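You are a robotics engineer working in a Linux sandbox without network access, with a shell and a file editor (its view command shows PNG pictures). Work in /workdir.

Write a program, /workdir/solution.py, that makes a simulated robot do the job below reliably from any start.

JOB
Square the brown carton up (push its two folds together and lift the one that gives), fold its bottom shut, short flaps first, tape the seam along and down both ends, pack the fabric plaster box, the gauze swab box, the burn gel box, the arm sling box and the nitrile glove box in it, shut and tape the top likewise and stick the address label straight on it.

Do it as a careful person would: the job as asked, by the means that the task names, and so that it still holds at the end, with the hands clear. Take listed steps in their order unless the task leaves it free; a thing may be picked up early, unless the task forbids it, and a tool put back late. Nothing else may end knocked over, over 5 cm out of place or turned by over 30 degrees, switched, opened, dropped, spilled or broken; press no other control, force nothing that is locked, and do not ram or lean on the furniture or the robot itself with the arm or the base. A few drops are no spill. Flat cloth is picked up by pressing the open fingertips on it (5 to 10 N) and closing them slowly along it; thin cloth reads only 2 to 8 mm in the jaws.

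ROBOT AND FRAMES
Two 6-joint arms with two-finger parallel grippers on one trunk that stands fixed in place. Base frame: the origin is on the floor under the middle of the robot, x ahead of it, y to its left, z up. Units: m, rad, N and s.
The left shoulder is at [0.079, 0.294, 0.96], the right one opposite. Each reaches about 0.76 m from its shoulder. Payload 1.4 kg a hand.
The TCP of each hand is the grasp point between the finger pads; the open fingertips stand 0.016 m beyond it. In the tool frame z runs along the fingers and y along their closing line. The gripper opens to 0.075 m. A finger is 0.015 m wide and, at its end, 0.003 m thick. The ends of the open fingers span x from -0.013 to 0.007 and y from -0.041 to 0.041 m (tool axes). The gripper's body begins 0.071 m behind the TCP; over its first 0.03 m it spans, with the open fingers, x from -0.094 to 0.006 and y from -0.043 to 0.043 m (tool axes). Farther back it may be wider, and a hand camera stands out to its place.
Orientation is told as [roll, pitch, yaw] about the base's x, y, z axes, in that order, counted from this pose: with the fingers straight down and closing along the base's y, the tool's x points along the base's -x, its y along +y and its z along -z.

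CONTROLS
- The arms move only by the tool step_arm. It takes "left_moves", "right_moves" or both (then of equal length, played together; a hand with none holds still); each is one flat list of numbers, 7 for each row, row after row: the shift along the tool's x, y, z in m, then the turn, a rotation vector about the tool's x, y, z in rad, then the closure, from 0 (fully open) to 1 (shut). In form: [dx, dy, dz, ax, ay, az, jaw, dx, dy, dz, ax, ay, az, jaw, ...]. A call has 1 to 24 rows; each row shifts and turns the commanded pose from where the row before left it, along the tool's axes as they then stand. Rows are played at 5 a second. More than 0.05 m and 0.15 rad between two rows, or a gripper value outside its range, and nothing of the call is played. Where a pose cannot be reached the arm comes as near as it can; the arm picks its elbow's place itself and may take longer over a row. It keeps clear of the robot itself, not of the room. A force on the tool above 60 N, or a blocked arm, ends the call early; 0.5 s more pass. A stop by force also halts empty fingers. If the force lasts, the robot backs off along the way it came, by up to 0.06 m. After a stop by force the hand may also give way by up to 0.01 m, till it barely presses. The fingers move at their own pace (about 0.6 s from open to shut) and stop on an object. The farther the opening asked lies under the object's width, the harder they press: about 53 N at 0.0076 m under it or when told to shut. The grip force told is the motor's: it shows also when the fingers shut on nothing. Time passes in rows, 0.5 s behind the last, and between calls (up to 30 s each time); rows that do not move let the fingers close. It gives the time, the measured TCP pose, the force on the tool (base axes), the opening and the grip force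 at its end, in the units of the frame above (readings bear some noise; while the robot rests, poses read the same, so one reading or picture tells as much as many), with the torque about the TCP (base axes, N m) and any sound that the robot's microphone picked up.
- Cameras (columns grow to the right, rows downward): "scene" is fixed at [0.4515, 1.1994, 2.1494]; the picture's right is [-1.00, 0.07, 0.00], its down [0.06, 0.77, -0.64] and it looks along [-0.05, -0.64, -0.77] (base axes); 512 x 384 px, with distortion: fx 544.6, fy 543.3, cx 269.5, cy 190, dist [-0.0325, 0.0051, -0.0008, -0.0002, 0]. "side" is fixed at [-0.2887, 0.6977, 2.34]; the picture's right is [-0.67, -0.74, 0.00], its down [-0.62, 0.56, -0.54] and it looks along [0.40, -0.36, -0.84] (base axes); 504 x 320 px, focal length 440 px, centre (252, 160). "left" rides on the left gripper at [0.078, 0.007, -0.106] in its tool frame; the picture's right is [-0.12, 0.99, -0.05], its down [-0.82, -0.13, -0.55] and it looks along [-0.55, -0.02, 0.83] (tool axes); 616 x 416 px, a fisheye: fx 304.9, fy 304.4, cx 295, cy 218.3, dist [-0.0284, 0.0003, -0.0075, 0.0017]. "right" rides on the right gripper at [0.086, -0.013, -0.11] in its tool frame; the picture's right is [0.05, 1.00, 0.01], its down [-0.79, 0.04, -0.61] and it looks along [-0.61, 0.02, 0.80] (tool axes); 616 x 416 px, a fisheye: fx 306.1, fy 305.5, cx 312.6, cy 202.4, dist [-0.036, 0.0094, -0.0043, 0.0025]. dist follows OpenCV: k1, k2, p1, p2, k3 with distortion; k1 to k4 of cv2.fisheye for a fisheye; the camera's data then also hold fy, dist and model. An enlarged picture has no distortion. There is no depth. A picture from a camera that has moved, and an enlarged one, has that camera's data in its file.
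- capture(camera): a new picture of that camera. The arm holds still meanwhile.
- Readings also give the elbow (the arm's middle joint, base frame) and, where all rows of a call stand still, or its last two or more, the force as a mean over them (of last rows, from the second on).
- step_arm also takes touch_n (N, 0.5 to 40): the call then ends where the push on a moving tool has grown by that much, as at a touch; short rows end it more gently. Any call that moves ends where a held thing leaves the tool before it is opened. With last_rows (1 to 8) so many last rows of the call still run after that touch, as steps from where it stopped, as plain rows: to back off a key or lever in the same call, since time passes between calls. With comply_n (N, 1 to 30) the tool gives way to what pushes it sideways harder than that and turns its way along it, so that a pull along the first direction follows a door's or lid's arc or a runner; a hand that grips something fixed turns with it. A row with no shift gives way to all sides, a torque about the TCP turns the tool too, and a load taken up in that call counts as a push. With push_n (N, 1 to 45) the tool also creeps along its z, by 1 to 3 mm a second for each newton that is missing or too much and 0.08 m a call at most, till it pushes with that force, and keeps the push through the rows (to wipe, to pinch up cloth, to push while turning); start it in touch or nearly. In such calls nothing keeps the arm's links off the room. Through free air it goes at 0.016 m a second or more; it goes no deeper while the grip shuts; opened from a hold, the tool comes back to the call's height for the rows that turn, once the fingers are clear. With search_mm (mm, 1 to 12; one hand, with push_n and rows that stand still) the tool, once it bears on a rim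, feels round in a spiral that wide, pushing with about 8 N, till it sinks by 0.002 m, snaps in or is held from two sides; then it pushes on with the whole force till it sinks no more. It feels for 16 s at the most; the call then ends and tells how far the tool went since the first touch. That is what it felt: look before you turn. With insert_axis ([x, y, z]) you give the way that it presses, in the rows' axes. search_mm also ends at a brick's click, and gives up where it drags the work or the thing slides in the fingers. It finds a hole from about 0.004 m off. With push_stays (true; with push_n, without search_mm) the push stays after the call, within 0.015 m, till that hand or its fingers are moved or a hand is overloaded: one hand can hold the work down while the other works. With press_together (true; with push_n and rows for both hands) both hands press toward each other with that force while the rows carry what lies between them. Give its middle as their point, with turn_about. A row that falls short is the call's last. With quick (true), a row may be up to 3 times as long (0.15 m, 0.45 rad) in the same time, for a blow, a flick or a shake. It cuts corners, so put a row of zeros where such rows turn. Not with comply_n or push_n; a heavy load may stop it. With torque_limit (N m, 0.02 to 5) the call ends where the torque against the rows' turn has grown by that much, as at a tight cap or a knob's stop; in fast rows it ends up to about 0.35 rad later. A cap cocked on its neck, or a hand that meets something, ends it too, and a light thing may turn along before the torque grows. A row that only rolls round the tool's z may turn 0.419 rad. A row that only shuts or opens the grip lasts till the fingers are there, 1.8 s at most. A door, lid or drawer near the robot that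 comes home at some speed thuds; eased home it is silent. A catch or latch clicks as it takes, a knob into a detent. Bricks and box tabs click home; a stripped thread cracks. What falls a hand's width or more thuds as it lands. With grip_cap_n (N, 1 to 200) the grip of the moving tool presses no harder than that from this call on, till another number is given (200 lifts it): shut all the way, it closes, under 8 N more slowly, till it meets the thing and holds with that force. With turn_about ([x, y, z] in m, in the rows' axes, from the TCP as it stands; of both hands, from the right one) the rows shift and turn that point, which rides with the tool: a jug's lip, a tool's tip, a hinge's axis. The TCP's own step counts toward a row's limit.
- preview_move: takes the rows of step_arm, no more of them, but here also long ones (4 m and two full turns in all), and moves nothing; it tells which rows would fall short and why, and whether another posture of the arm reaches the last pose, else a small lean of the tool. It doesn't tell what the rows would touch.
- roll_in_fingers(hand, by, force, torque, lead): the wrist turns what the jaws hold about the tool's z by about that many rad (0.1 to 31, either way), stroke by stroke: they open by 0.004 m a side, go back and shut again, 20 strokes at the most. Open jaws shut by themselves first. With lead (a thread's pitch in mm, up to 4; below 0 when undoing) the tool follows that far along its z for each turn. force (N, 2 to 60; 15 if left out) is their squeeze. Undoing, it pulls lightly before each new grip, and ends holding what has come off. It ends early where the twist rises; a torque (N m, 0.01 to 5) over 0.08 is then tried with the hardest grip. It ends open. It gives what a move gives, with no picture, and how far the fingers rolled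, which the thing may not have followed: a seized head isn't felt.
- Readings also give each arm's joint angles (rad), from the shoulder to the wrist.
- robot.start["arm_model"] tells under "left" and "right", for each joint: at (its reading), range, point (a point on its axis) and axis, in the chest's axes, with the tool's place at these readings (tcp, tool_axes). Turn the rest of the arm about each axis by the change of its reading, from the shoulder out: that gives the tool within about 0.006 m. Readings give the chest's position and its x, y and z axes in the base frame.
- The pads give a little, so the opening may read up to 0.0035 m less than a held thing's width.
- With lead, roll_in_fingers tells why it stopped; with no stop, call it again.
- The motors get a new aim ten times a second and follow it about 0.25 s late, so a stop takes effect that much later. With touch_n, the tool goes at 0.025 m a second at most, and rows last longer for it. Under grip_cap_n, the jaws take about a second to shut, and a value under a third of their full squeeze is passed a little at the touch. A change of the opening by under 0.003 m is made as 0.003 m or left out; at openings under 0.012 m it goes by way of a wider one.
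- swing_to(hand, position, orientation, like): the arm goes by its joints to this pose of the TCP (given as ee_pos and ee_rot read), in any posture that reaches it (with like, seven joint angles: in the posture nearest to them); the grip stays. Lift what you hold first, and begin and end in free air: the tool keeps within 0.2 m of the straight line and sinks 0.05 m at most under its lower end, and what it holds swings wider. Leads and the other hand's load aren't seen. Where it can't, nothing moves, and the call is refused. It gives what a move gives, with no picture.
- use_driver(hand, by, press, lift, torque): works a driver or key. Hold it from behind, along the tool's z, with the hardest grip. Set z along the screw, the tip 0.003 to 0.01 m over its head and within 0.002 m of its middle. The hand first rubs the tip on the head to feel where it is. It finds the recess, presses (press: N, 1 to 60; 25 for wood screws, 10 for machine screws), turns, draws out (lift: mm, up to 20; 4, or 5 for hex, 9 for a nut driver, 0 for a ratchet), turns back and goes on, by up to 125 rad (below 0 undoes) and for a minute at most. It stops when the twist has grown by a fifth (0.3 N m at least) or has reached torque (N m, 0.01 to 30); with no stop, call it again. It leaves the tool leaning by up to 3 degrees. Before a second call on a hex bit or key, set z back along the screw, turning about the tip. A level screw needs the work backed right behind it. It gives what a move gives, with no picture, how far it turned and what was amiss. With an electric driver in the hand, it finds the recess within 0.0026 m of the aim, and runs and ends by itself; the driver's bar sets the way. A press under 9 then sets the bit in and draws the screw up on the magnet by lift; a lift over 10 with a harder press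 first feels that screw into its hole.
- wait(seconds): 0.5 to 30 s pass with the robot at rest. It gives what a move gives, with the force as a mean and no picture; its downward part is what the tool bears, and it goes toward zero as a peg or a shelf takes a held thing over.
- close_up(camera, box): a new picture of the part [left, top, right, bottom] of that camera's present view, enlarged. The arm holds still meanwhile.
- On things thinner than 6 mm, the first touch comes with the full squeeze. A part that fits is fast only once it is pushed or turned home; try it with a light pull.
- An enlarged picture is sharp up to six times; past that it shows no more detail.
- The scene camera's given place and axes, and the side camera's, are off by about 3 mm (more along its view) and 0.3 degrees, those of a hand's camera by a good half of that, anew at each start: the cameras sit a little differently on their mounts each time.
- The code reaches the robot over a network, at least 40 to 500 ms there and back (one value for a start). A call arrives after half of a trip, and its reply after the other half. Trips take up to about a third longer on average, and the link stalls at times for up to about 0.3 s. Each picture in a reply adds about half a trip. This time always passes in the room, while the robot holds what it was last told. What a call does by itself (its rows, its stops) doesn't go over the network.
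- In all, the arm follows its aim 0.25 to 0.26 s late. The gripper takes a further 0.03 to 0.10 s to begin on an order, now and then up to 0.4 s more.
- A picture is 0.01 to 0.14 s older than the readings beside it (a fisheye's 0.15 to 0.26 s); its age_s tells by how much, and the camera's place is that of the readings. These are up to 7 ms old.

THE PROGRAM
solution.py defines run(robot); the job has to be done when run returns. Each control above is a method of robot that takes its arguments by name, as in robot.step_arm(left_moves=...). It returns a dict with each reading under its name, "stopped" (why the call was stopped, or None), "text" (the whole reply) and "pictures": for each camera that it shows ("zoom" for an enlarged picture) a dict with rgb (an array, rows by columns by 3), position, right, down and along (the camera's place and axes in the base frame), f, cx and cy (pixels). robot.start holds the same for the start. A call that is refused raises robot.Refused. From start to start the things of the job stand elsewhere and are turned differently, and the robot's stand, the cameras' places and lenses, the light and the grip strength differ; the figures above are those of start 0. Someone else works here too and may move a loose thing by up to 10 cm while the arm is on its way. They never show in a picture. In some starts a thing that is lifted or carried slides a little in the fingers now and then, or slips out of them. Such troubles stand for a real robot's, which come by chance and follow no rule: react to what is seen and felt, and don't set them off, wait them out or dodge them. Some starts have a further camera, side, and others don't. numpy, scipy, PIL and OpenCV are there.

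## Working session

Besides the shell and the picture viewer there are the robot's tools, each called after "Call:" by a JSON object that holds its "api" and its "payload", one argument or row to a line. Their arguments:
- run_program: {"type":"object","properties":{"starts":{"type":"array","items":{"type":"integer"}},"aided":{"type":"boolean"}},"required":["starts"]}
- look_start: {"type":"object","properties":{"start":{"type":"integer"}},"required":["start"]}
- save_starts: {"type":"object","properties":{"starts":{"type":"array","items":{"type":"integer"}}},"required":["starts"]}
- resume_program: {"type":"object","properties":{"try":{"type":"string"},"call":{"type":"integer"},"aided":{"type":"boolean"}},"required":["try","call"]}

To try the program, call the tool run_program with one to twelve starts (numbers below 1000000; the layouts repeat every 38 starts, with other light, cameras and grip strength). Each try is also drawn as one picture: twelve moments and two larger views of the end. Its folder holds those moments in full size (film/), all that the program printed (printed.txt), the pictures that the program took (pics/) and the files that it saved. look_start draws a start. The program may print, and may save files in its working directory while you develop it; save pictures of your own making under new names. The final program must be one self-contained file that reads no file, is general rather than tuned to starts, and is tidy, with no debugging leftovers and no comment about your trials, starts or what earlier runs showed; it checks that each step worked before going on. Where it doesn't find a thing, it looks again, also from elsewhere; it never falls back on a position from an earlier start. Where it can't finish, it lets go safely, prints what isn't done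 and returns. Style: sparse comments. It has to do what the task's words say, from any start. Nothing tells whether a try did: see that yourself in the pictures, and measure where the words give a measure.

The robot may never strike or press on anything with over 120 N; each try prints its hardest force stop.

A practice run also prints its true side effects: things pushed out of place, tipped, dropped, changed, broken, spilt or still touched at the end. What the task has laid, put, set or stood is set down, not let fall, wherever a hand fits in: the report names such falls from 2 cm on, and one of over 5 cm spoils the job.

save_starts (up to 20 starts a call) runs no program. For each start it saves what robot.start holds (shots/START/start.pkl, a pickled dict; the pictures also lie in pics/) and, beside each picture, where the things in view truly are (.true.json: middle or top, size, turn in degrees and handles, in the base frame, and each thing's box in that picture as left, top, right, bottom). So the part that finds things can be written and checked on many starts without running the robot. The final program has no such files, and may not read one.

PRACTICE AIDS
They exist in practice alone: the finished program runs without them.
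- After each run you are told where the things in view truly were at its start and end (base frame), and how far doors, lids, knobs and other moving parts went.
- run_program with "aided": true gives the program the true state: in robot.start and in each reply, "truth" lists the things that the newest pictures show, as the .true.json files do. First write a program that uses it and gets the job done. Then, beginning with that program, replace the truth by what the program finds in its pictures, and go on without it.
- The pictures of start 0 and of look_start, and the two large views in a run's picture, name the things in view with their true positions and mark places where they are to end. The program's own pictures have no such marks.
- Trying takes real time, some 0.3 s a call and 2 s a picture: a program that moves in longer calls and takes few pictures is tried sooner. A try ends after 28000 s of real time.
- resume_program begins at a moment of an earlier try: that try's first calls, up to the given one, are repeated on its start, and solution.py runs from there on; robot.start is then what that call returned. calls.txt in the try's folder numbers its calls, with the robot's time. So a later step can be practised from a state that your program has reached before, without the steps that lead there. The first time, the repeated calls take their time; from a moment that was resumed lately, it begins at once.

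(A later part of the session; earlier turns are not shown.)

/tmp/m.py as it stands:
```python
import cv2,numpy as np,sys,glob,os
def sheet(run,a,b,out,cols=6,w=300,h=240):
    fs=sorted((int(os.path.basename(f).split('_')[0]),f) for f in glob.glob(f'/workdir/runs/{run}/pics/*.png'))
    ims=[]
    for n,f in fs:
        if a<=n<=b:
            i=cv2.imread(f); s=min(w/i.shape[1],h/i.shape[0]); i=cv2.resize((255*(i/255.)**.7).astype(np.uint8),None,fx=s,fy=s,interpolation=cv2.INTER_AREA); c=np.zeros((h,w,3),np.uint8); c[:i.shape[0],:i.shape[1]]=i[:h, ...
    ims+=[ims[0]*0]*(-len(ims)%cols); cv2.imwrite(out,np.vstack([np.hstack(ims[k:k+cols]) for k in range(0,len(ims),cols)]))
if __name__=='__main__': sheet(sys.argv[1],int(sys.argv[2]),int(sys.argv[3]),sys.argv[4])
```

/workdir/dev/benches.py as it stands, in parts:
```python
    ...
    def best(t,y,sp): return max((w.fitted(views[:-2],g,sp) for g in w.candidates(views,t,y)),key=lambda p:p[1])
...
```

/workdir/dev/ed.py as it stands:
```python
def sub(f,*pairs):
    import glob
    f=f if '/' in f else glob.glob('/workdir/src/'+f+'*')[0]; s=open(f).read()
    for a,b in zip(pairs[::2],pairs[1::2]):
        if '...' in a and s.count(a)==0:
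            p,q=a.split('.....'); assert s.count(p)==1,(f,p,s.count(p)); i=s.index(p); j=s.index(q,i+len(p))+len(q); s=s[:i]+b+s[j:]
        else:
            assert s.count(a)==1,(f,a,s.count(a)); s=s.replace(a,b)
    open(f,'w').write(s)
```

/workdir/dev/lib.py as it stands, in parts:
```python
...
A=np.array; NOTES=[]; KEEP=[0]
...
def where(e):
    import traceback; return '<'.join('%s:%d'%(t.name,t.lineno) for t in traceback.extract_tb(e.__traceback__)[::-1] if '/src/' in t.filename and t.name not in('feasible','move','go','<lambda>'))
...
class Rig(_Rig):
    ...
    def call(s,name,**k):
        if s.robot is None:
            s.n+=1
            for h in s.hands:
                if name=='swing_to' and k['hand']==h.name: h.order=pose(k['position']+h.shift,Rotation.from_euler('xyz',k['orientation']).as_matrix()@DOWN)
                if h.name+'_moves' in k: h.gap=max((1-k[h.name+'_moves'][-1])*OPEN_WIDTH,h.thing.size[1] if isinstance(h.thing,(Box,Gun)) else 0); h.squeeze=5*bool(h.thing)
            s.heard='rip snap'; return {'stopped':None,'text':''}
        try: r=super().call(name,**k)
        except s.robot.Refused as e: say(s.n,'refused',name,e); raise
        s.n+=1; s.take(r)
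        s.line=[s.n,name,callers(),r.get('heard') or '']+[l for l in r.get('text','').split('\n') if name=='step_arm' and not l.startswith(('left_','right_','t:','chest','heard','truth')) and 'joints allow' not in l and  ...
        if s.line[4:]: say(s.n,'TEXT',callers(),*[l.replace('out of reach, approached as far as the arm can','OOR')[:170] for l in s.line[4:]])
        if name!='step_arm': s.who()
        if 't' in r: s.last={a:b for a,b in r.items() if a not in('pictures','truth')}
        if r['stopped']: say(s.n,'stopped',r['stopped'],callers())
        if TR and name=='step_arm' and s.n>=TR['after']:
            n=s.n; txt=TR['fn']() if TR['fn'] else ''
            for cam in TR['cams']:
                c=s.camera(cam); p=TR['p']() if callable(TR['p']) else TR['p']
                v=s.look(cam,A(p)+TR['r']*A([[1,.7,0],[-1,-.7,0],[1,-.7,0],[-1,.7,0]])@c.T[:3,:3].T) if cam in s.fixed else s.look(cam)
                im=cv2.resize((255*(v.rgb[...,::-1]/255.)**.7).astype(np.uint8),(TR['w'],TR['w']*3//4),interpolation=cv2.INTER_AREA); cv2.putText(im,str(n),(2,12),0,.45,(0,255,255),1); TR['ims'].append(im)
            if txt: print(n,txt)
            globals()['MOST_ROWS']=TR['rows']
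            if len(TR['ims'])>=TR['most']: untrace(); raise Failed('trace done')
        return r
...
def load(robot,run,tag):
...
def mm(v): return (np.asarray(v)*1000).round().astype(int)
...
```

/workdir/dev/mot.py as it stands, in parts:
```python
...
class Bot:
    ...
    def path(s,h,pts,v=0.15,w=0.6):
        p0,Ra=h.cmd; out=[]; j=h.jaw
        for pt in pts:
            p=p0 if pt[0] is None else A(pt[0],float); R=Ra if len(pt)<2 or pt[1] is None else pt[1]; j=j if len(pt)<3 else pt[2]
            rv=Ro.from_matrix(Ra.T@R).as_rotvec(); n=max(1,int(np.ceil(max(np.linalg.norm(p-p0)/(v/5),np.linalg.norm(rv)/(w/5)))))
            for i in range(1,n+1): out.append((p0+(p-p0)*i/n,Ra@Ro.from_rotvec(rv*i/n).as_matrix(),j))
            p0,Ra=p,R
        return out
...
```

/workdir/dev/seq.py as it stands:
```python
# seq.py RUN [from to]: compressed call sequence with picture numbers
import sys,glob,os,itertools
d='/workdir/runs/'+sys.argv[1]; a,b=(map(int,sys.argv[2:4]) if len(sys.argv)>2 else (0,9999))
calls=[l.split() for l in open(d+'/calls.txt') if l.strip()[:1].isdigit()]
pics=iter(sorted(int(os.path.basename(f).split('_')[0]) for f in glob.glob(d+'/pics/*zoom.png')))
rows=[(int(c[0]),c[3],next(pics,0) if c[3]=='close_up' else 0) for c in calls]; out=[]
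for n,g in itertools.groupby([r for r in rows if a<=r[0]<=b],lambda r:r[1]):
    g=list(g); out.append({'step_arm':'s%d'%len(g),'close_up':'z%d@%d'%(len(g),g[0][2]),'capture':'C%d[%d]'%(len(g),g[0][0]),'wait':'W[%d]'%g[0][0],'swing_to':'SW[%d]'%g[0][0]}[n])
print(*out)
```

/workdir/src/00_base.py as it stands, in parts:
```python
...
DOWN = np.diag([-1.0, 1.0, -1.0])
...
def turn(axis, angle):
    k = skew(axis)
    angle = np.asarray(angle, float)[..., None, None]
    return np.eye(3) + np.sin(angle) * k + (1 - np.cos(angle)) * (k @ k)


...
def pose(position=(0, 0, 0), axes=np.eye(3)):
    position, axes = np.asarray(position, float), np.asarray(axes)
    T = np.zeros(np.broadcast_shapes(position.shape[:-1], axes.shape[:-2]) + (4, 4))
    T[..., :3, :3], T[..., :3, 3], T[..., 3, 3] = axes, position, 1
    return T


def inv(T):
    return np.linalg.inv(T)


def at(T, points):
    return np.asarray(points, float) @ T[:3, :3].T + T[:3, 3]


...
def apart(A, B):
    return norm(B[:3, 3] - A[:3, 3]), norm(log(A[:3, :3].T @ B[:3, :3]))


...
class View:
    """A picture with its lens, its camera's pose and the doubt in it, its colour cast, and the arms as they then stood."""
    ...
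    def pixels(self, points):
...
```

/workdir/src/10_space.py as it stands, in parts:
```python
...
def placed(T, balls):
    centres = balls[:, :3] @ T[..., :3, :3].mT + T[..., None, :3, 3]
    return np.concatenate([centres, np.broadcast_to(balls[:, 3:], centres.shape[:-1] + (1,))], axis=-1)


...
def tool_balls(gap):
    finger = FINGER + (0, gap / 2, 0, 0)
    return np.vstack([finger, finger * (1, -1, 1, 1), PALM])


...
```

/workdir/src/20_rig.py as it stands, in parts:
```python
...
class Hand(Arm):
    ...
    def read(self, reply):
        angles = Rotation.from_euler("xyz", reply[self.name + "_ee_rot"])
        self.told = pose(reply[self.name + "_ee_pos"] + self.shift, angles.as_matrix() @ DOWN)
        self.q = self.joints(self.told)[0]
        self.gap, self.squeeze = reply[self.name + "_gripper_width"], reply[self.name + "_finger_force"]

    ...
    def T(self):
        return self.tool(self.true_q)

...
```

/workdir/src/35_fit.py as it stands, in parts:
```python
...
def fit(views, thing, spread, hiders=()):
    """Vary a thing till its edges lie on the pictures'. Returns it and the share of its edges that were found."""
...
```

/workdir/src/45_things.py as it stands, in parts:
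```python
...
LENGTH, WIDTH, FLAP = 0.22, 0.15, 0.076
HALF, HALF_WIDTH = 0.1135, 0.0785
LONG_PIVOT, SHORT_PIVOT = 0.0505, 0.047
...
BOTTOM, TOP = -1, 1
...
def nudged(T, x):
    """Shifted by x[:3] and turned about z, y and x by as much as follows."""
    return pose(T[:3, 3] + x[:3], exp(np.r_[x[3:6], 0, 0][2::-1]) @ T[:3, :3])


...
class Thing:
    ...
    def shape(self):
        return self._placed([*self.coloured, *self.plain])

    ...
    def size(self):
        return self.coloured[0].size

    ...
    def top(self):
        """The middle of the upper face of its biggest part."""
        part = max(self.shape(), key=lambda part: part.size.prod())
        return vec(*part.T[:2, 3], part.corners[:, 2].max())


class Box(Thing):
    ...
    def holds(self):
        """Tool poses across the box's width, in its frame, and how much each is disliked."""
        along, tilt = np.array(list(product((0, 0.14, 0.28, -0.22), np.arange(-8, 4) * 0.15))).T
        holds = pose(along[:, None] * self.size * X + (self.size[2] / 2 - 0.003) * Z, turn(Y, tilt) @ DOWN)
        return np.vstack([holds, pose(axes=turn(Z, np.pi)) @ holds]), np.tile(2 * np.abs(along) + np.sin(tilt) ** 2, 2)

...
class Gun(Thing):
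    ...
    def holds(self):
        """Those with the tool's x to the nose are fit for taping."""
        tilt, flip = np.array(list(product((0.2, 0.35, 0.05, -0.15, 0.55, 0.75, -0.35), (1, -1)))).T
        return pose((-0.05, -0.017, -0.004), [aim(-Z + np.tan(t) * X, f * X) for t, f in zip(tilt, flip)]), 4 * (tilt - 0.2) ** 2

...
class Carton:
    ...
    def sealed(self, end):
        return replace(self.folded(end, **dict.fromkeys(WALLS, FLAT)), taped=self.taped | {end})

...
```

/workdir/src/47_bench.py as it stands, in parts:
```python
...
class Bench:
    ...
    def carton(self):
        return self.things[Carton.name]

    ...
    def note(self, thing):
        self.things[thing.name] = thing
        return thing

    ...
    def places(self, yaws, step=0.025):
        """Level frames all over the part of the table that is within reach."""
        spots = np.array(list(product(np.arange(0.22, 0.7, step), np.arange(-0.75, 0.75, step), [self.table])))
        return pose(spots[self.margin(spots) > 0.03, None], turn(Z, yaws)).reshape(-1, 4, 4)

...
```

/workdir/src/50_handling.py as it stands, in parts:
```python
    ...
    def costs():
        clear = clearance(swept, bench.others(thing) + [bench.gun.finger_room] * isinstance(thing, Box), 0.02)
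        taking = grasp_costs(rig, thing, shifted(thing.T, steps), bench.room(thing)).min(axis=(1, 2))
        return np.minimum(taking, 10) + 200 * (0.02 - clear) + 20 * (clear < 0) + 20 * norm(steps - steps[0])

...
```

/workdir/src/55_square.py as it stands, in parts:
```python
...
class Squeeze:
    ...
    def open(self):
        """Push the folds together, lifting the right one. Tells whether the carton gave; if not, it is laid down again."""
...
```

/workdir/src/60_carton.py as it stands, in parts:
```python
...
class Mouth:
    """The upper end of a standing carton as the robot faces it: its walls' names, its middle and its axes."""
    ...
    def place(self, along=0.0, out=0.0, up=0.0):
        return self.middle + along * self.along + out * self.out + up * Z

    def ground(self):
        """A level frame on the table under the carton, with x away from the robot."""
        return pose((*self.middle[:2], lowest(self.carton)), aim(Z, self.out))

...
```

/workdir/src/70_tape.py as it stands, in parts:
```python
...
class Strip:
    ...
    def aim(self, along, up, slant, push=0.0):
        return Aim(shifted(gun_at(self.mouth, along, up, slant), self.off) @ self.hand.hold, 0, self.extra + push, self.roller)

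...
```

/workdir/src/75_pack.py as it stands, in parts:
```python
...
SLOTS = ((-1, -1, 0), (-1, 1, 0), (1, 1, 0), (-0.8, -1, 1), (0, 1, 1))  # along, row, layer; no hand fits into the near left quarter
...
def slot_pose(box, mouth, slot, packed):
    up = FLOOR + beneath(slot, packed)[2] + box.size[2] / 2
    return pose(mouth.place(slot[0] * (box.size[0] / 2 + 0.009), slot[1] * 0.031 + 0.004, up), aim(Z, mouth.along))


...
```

View /workdir/view/ends.png

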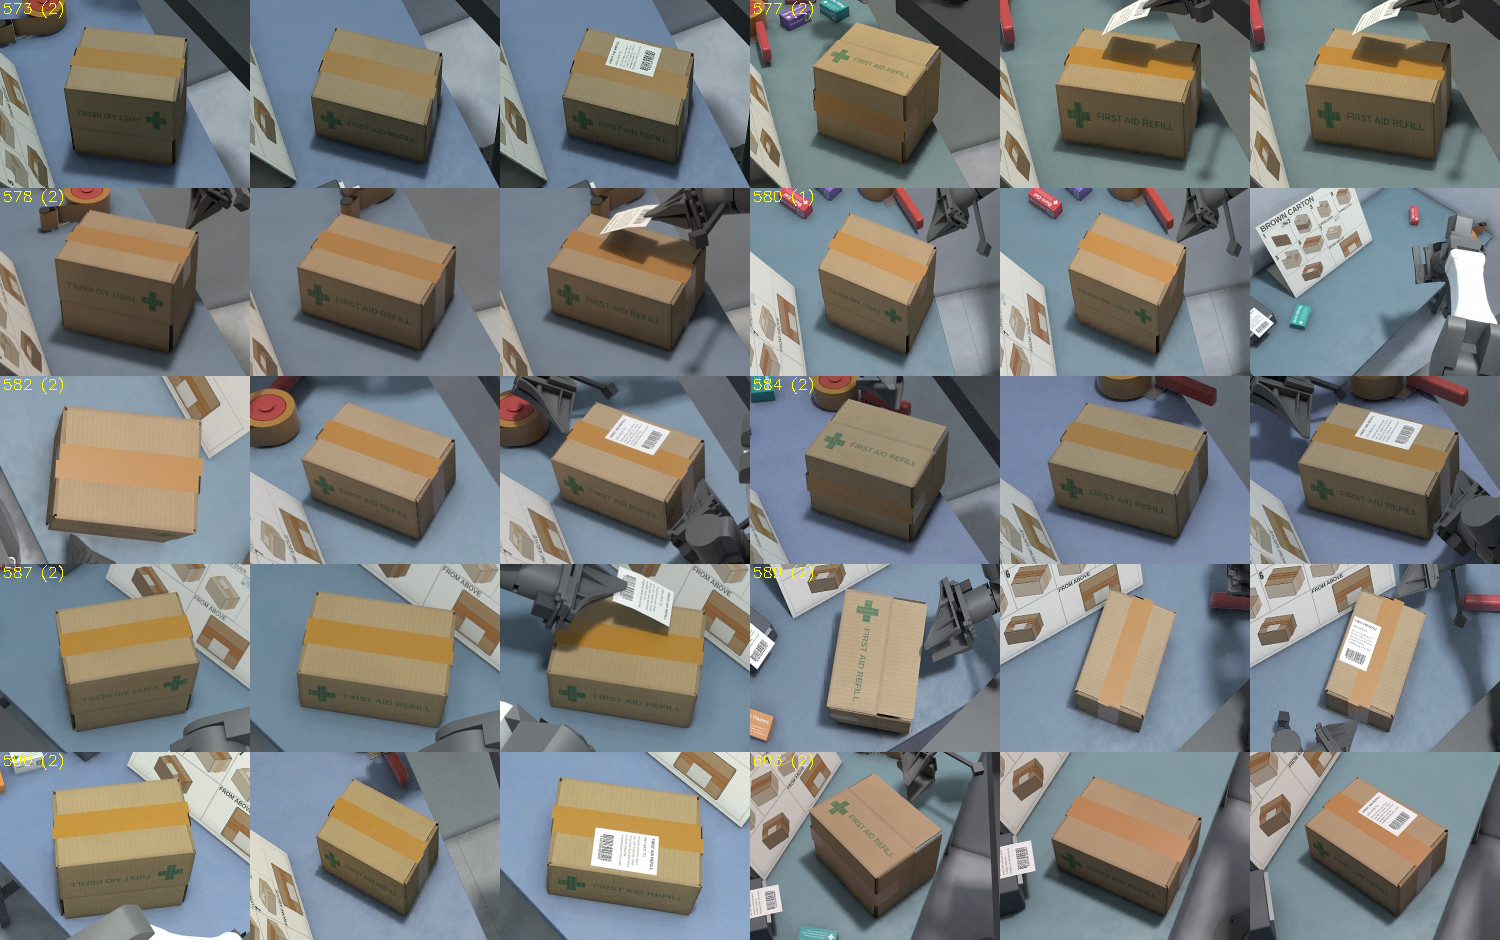

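View /workdir/view/m580.png

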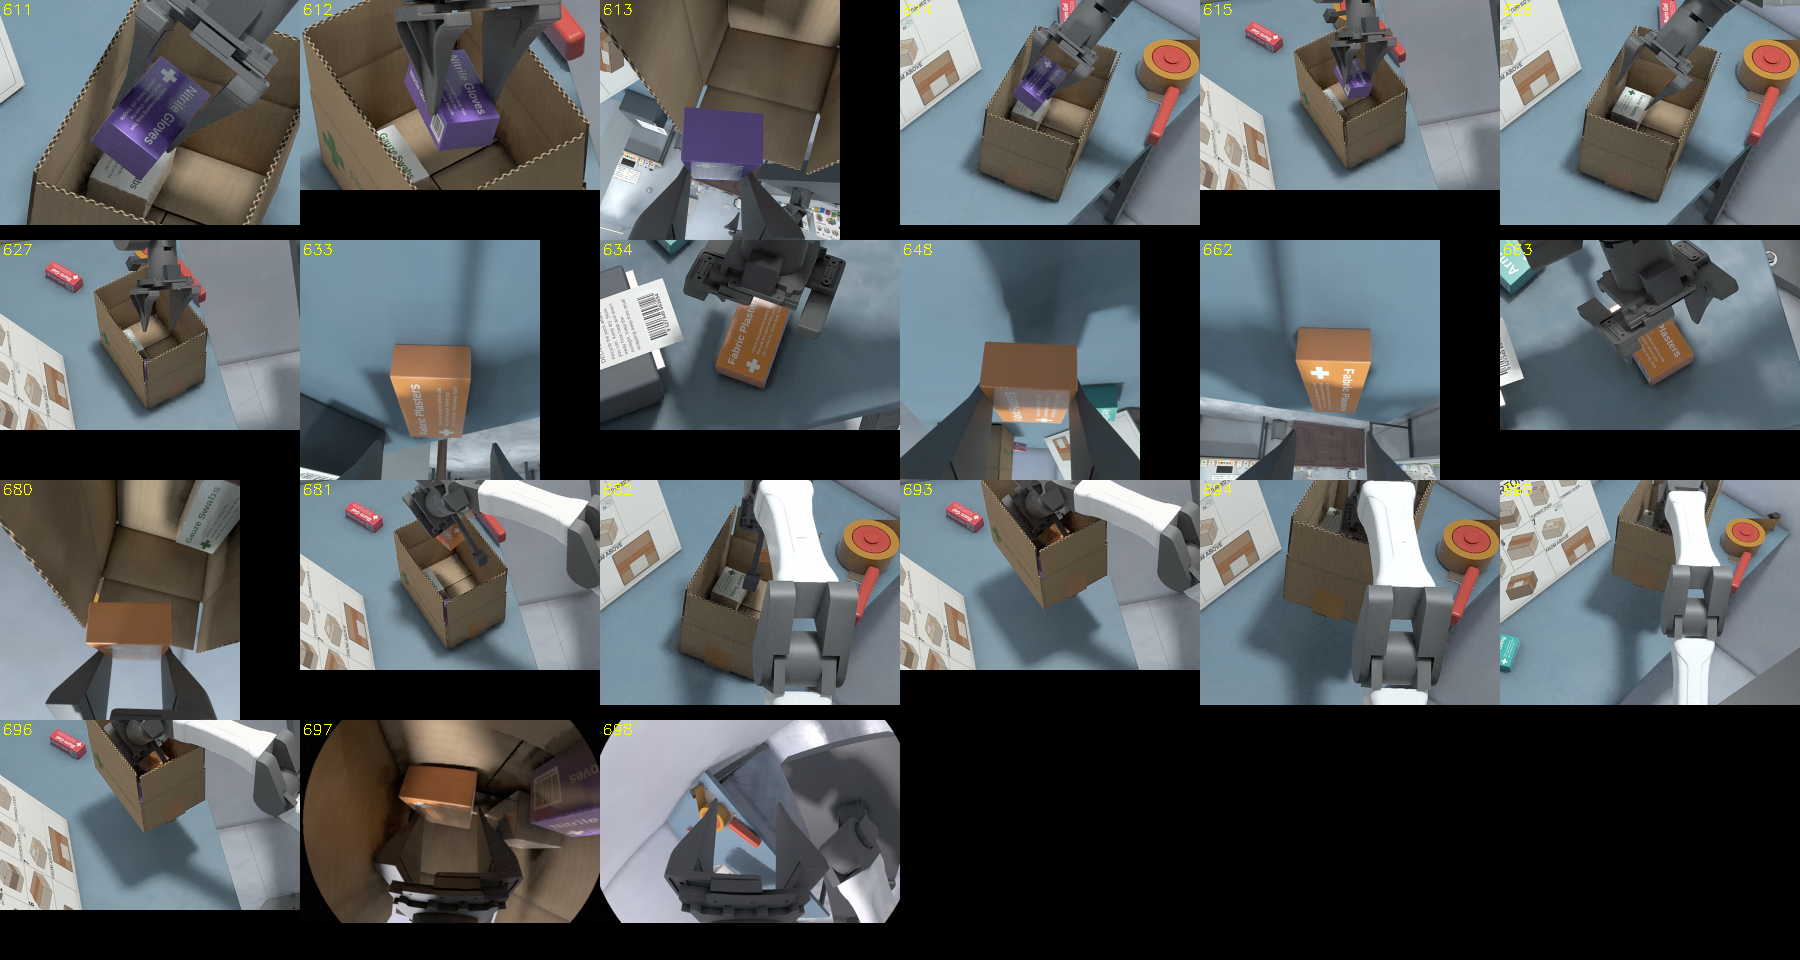

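```bash
cd /workdir; cat > /tmp/e4.py <<'EOF'
import sys; sys.path.insert(0,'/workdir/dev')
from ed import sub
sub('75','''def packing_costs(''','''def wedging(T, gap, mouth, slot, packed):
    """By how much the hand is too wide for the room between a long wall and the other row of boxes; wedged, it would lift the carton."""
    out, along, up, radius = np.moveaxis(placed(inv(mouth.ground()) @ T, tool_balls(gap)), -1, 0)

    def breadth(side, height, beside=True):
        return np.where((up < height + radius / 2) & beside, side * out + radius, -1).max(axis=-1)

    taken = [breadth(row, other.top[2], np.abs(along - other.top[1]) < other.size[0] / 2 + 0.02) + other.size[1]
             for (_, row, _), other in packed.items() if row != slot[1]]
    return breadth(slot[1], 2 * LONG_PIVOT) + np.max(taken, axis=0, initial=-1) - WIDTH


def packing_costs(''')
EOF
python3 /tmp/e4.py; cat > dev/t4.py <<'EOF'
from lib import *
rig,w,lay_,_=pickle.load(open('/tmp/p8.pkl','rb')); w.note(lay_.packing.carton); m=Mouth(w.carton); B={b.name[0]:b for b in w.boxes}
for n in (613,680):
    d=json.load(open(f'/workdir/runs/161_start580/pics/{n}_zoom.json')); C=pose(d['position'],np.c_[d['right'],d['down'],d['along']])
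    d0=json.load(open(f'/workdir/runs/161_start580/pics/000_{"right" if n==613 else "left"}.json')) if glob.glob('/workdir/runs/161_start580/pics/000_left.json') else None
    h=rig.right if n==613 else rig.left; M=DOWN.T@np.c_[d0['right'],d0['down'],d0['along']] if d0 else h.mount[:3,:3]
    R=C[:3,:3]@M.T; print(n,bool(d0),'tilt %.2f lean %.2f'%(np.arcsin(R[2,0]),np.arcsin(R[2,1])))
def show(order,l,slot):
    packed={}
    for s,k in order: packed[s]=replace(B[k],T=inv(m.ground())@slot_pose(B[k],m,s,packed))
    box=B[l]; places,costs=packing_costs(rig,box,m,slot,packed); print(l,slot,[k for s,k in order])
    lean=np.repeat((.05,.18,.3),9); out=[]
    for le in (0,1,2):
        c=costs[9*le:9*le+9]; best=c.min(0)
        for i in np.argsort(best.ravel())[:5]:
            hi,ho=np.unravel_index(i,best.shape); pl=9*le+c[:,hi,ho].argmin()
            if best[hi,ho]<100: out.append('%s f%d t%.2f lift%d c%.1f w%d;'%('lr'[hi],ho//48,(ho%12-8)*.15,pl%9//3,best[hi,ho],1e3*wedging(places[pl]@box.holds()[0][ho],box.size[1]+.010,m,slot,packed)))
        print('  lean',lean[9*le],*out); out=[]
S=SLOTS
show([(S[2],'g'),(S[1],'n')],'f',S[0]); show([(S[0],'g')],'a',S[1]); show([(S[0],'g'),(S[1],'n')],'a',S[2]); show([(S[2],'b'),(S[1],'n'),(S[0],'f'),(S[4],'g')],'a',S[3]); show([(S[2],'b'),(S[1],'n'),(S[0],'f'),(S[3],'g')],'a',S[4])
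EOF
dev/py t4.py; for s in 577 578 582 603; do echo $s; python3 dev/seq.py 161_start$s 40 2000 | grep -oE ".{70}C4\[[0-9]+\]"; done
```

```text
613 True tilt -0.73 lean -0.32
680 True tilt -0.67 lean -0.26
f (-1, -1, 0) ['g', 'n']
  lean 0.05
  lean 0.18 l f1 t-0.75 lift0 c2.8 w-12; l f1 t-0.75 lift0 c4.4 w-17; l f1 t-0.90 lift1 c4.8 w-12; l f1 t-0.90 lift1 c6.1 w-12; l f1 t-0.60 lift0 c8.0 w-15;
  lean 0.3 l f1 t-0.75 lift0 c3.5 w-15; l f1 t-0.90 lift1 c5.0 w-19; l f1 t-0.75 lift0 c5.2 w-17; l f1 t-0.90 lift1 c6.0 w-19; l f1 t-0.60 lift0 c33.7 w-26;
a (-1, 1, 0) ['g']
  lean 0.05
  lean 0.18 l f1 t-0.75 lift0 c4.8 w-7; l f1 t-0.75 lift0 c5.7 w-3; r f1 t-0.75 lift1 c6.7 w-14; l f1 t-0.90 lift1 c7.6 w-8; r f1 t-0.75 lift1 c7.6 w-19;
  lean 0.3 l f1 t-0.75 lift0 c4.1 w-9; l f1 t-0.75 lift0 c4.2 w-11; r f1 t-0.75 lift0 c4.5 w-11; r f1 t-0.60 lift0 c5.3 w-10; l f1 t-0.60 lift0 c5.4 w-10;
a (1, 1, 0) ['g', 'n']
  lean 0.05
  lean 0.18 r f0 t-0.75 lift2 c8.7 w-1022; r f0 t-0.75 lift2 c9.5 w-1020;
  lean 0.3 r f0 t-0.75 lift0 c4.7 w-1028; r f0 t-0.60 lift0 c5.4 w-1027; r f1 t0.30 lift1 c6.1 w-10; r f0 t-0.75 lift0 c6.3 w-1026; r f1 t0.30 lift1 c7.5 w-10;
a (-0.8, -1, 1) ['b', 'n', 'f', 'g']
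  lean 0.05 r f0 t0.15 lift1 c57.1 w-7; r f0 t0.15 lift2 c58.5 w-15; r f0 t0.15 lift1 c80.0 w-7;
  lean 0.18 l f1 t-0.75 lift0 c4.4 w-7; l f1 t-0.90 lift0 c5.1 w-1; l f1 t-1.05 lift2 c7.2 w-1029; l f1 t-0.60 lift0 c55.6 w-7; r f1 t-0.75 lift1 c57.3 w-9;
  lean 0.3 l f1 t-0.75 lift0 c5.2 w-4; l f1 t-0.90 lift0 c5.7 w-2; l f1 t-1.05 lift1 c6.4 w2; l f1 t-0.60 lift0 c81.1 w-10;
a (0, 1, 1) ['b', 'n', 'f', 'g']
  lean 0.05
  lean 0.18 r f0 t0.00 lift0 c30.3 w-18; r f1 t0.00 lift0 c30.9 w-18;
  lean 0.3 r f1 t0.15 lift0 c3.7 w-16; r f0 t0.15 lift0 c3.8 w-16; r f1 t0.00 lift0 c5.4 w-15; r f0 t0.00 lift0 c5.4 w-22; r f0 t0.30 lift0 c6.2 w-14;
577
0 s12 z2@615 s12 z4@629 s10 z2@643 s3 z4@649 C2[598] z2@655 s5 z4@662 C4[611]
@673 s16 z4@691 s11 z2@707 s4 z2@713 s13 z3@728 s22 SW[697] s3 z4@760 C4[705]
578
03 s4 z2@611 s19 z4@633 s10 z2@647 s4 z4@654 C2[604] z2@660 s5 z4@667 C4[617]
@874 s3 z2@880 s15 z2@897 s15 z1@915 s12 z4@928 s18 SW[890] s2 z4@956 C4[897]
4@1038 s7 z4@1050 s4 z2@1058 s13 SW[1008] s1 z6@1075 C2[1016] z2@1083 C4[1020]
582
SW[60] s1 C1[62] SW[63] s1 C1[65] SW[66] s2 z2@79 s8 SW[79] s6 z2@100 C4[88]
2@676 s13 z4@692 s10 z2@706 s3 z2@711 s12 z2@725 s1 z2@728 s14 z4@745 C4[697]
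@824 s10 z4@837 s11 z2@852 s4 z2@858 s10 z4@870 s18 SW[838] s3 z4@899 C4[846]
@960 s17 W[921] s3 z4@983 s6 z4@994 s4 z2@1002 s10 z4@1014 s5 z4@1023 C4[968]
603
7 s4 z2@1033 s4 z2@1039 s1 z2@1042 s15 SW[999] s2 SW[1002] s2 z2@1066 C4[1007]
```

```bash
cd /workdir; python3 - <<'EOF'
import cv2,glob,numpy as np
def g(n,w=800,h=560):
    im=cv2.imread(glob.glob(f'/workdir/runs/161_start580/pics/{n}_*.png')[0]); im=(255*(im/255.)**.6).astype(np.uint8)
    s=min(w/im.shape[1],h/im.shape[0]); im=cv2.resize(im,None,fx=s,fy=s,interpolation=cv2.INTER_CUBIC); o=np.zeros((h,w,3),np.uint8); o[:im.shape[0],:im.shape[1]]=im[:h,:w]; return o
cv2.imwrite('/workdir/view/b580.png',np.vstack([np.hstack([g(697),g(693)]),np.hstack([g(680),g(681)])]))
EOF
python3 /tmp/m.py 161_start577 728 790 view/m577.png; python3 /tmp/m.py 161_start582 960 1100 view/m582.png; python3 dev/seq.py 161_start577 660 760;  python3 dev/seq.py 161_start582 900 1100
```

```text
s12 z3@728 s22 SW[697] s3 z4@760 C4[705] s3 z2@771 s14 W[728] s6 z4@794 s3 z2@802 s9 z2@813 s6
s2 z2@960 s17 W[921] s3 z4@983 s6 z4@994 s4 z2@1002 s10 z4@1014 s5 z4@1023 C4[968] s4 z2@1035 s10 z4@1047 s5 z4@1056 C4[1001] s4 z2@1068 s10 z4@1080 s4 z2@1088 s12 z1@1102 s5 z2@1108 s9 z4@1120 s37
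```

View /workdir/view/b580.png

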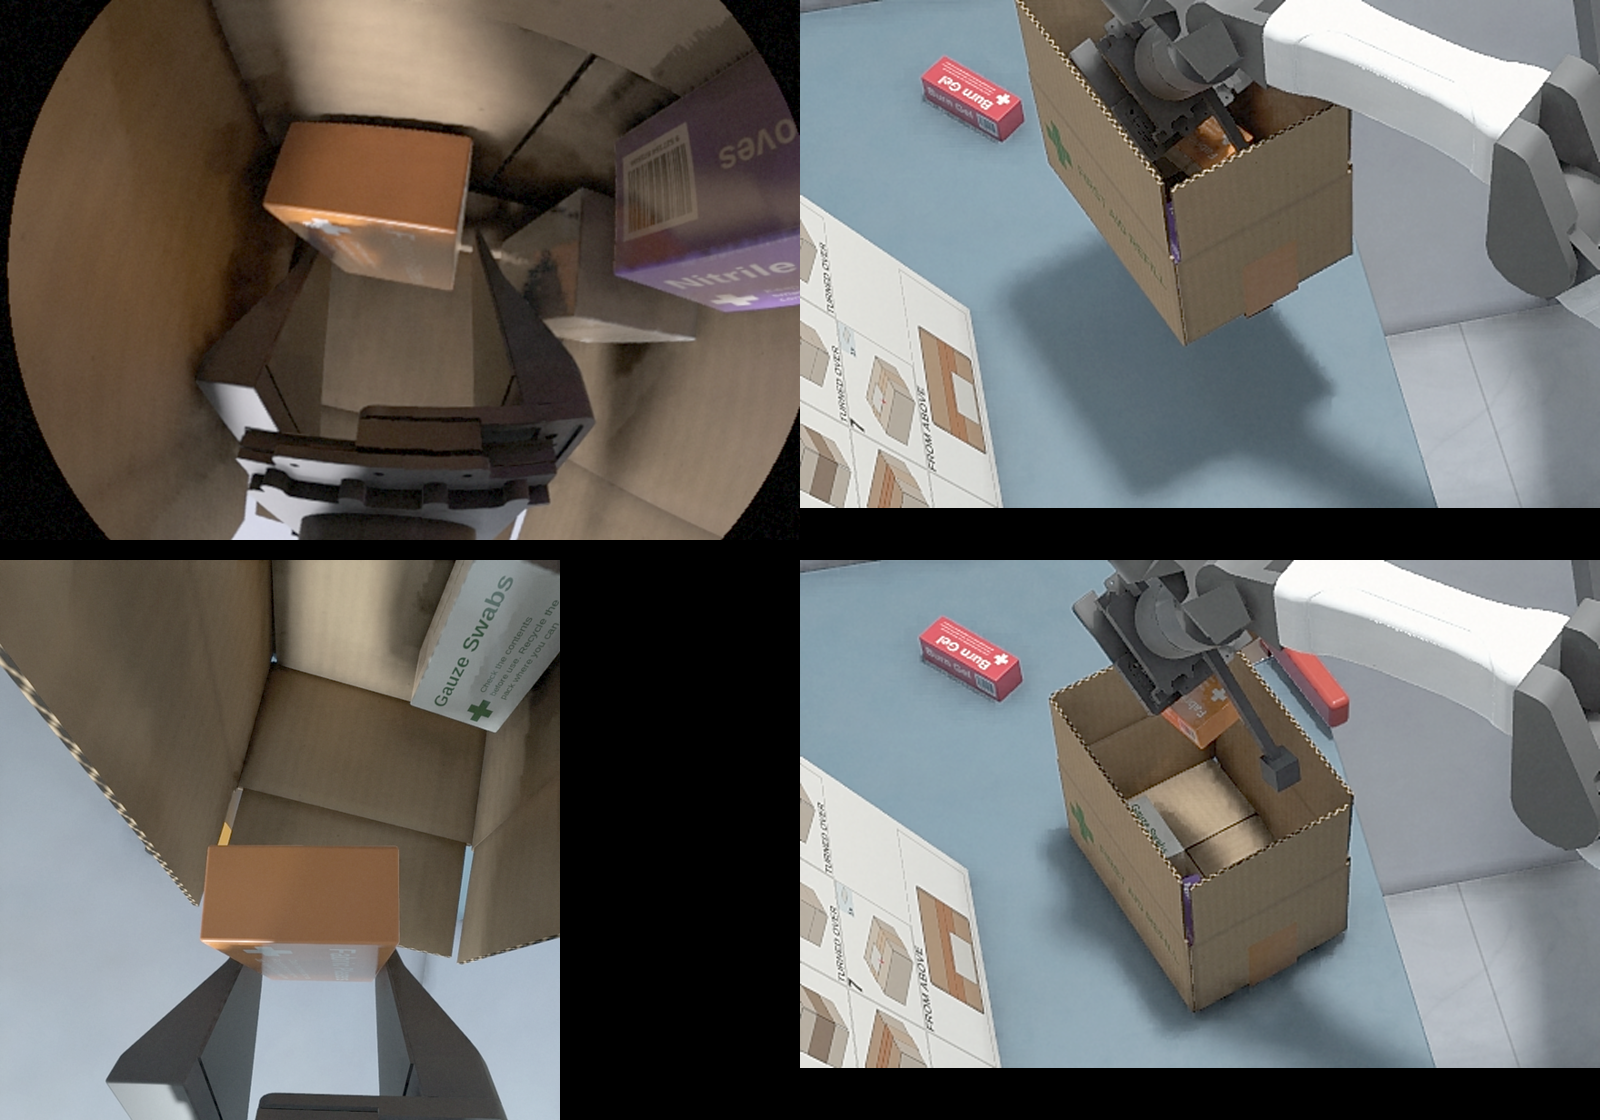

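View /workdir/view/m577.png

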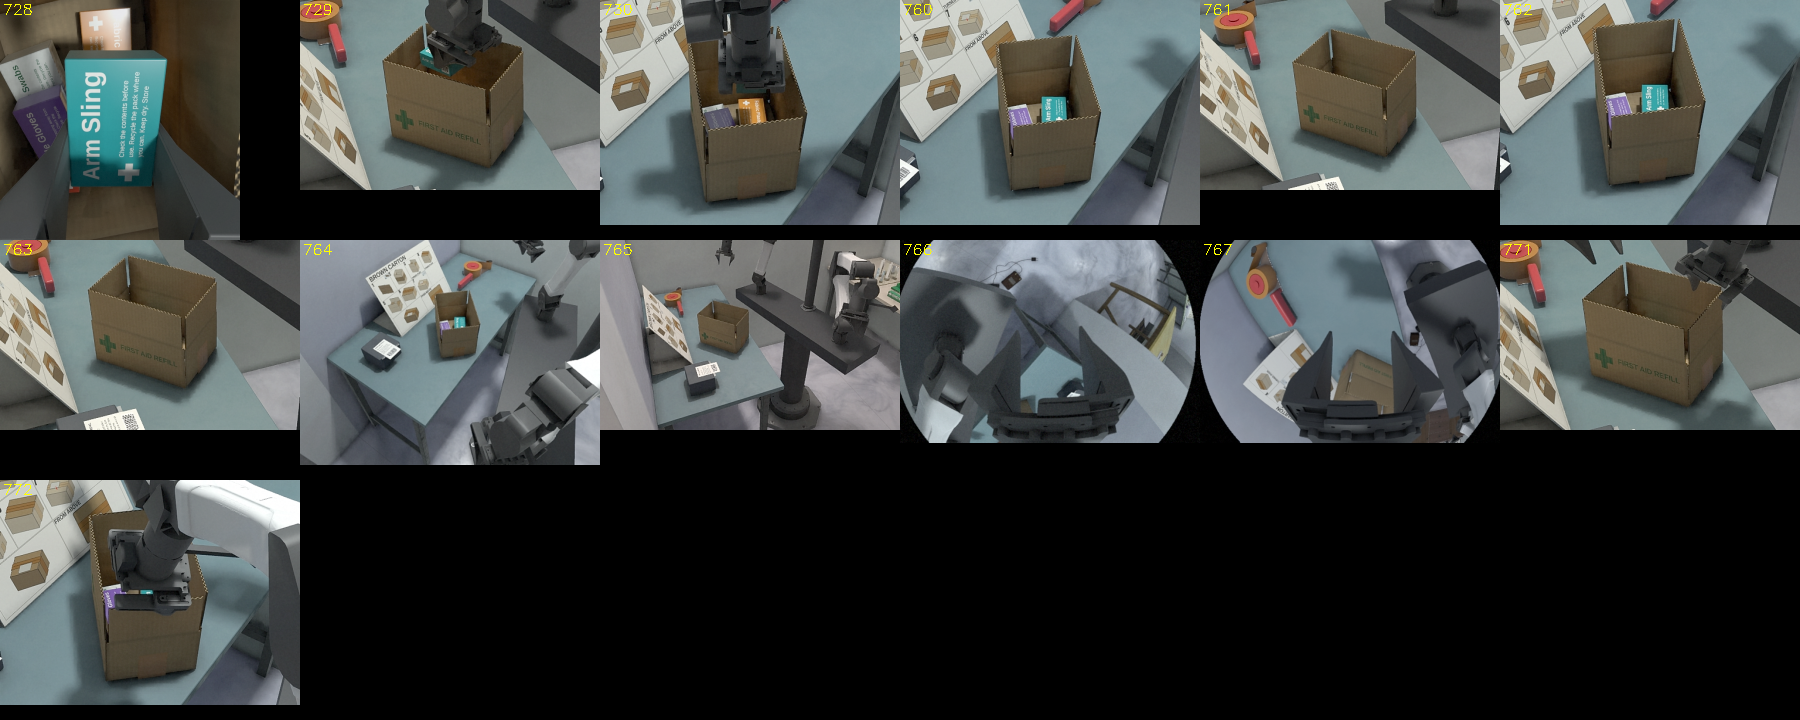

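```bash
cd /workdir; python3 - <<'EOF'
import re
p='/workdir/src/75_pack.py'; s=open(p).read(); a=s.index('def wedging'); b=s.index('def packing_costs'); open(p,'w').write(s[:a]+s[b:])
EOF
cat > dev/t4.py <<'EOF'
from lib import *
from scipy.optimize import least_squares
D='/workdir/runs/161_start580/pics/'
def view(n):
    p=glob.glob(D+'%03d_*.json'%n)[0] if isinstance(n,int) else D+n+'.json'; d=json.load(open(p)); d['rgb']=cv2.imread(p[:-4]+'png')[...,::-1]
    v=View('scene',d); v.cast=np.zeros(3); v.arms=[]; return v
class Free(Carton):
    def varied(s,x): return replace(s,T=nudged(s.T,x[:6]))
c=Free(pose((.47,0,.795),aim(Z,turn(Z,.6)@-Y))).sealed(BOTTOM); m=Mouth(c)
P=at(inv(c.T),A([m.place(HALF,HALF_WIDTH,-.103),m.place(HALF,-HALF_WIDTH,-.103),m.place(HALF,.072,.071),m.place(HALF,-.072,.071),m.place(-HALF,HALF_WIDTH,-.103)]))
def pnp(n,px,others):
    v=view(n); px=A(px)*v.rgb.shape[1]/800
    x=least_squares(lambda x:np.r_[(v.pixels(at(nudged(c.T,x),P))-px).ravel(),x[4:]*3],np.zeros(6)).x; f=replace(c,T=nudged(c.T,x))
    for s in (.015,.006): f,sup=fit([v,*map(view,others)],f,A([s,s,s,6*s,6*s,6*s]))
    mm_=Mouth(f); print(n,f.T[:3,3],'sup %.2f'%sup,'up axis (along,out)',f.T[:3,2]@mm_.along,f.T[:3,2]@mm_.out); return f
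f0=pnp(681,[(395,452),(547,368),(382,326),(553,232),(262,282)],[682]); f1=pnp(693,[(387,345),(551,255),(370,187),(550,100),(248,168)],[694])
v0,v1=view(680),view(697); g=f0
for s in (.012,.005): g,sup=fit([v0],g,A([s,s,s,6*s,6*s,6*s]))
fix=f0.T@inv(g.T); print('fix',apart(f0.T,g.T),sup)
s0=view('000_left'); mount=pose((.078,.007,-.106),DOWN.T@s0.T[:3,:3])
M=inv(c.T)@pose(m.middle,np.c_[m.along,-m.out,Z])
h=replace(f1,T=inv(fix)@f1.T)
for s in (.008,.004): h,sup=fit([v1],h,A([s,s,s,6*s,6*s,6*s]))
for name,T in (('hover',inv(g.T@M)@v0.T),('lifted',inv(f1.T@M)@fix@v1.T),('lifted-direct %.2f'%sup,inv(h.T@M)@v1.T)):
    tool=T@inv(mount); b=placed(tool,tool_balls(.058)); print(name,'cam',mm(T[:3,3]*(1,-1,1)),'tcp',mm(tool[:3,3]*(1,-1,1)),'tilt %.2f lean %.2f yaw %.2f'%(np.arcsin(tool[2,0]),np.arcsin(tool[2,1]),tool[0,1]))
    for ax,sg in product((0,1),(1,-1)):
        e=np.where(b[:,2]-b[:,3]<.072,sg*b[:,ax]+b[:,3],-1); print('   ',('left','right','near','far')[2*ax+(sg<0)],int(e.max()*1e3),mm(b[e.argmax(),:3]*(1,-1,1)),end='')
    print()
print('cam world',v0.T[:3,3],v1.T[:3,3])
EOF
dev/py t4.py
```

```text
681 [ 0.516 -0.021  0.8  ] sup 0.32 up axis (along,out) 0.011699801742325926 -0.014783922932068073
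693 [ 0.518 -0.045  0.915] sup 0.27 up axis (along,out) -0.07155404601885068 -0.001601223683143268
fix (np.float64(0.017934282751566614), np.float64(0.08954076522739361)) 0.39813933
hover cam [ 76 -30 125] tcp [-51 -15  92] tilt -0.65 lean -0.19 yaw 0.22
    left -47 [-49  12  72]    right 50 [-49  12  72]    near -10 [-49  12  72]    far 13 [-49  12  72]
lifted cam [ 92 -22 -11] tcp [-36  -8 -38] tilt -0.70 lean -0.21 yaw 0.20
    left 130 [105 -31  -6]    right 77 [-65 -22  70]    near 58 [ -9 -45  19]    far 71 [-48  58  52]
lifted-direct 0.34 cam [ 95 -13 -17] tcp [-32   4 -49] tilt -0.66 lean -0.19 yaw 0.23
    left 133 [108 -22 -12]    right 77 [-65 -11  57]    near 47 [108 -22 -12]    far 81 [-46  69  41]
cam world [0.442 0.047 0.974] [0.446 0.036 0.961]
```

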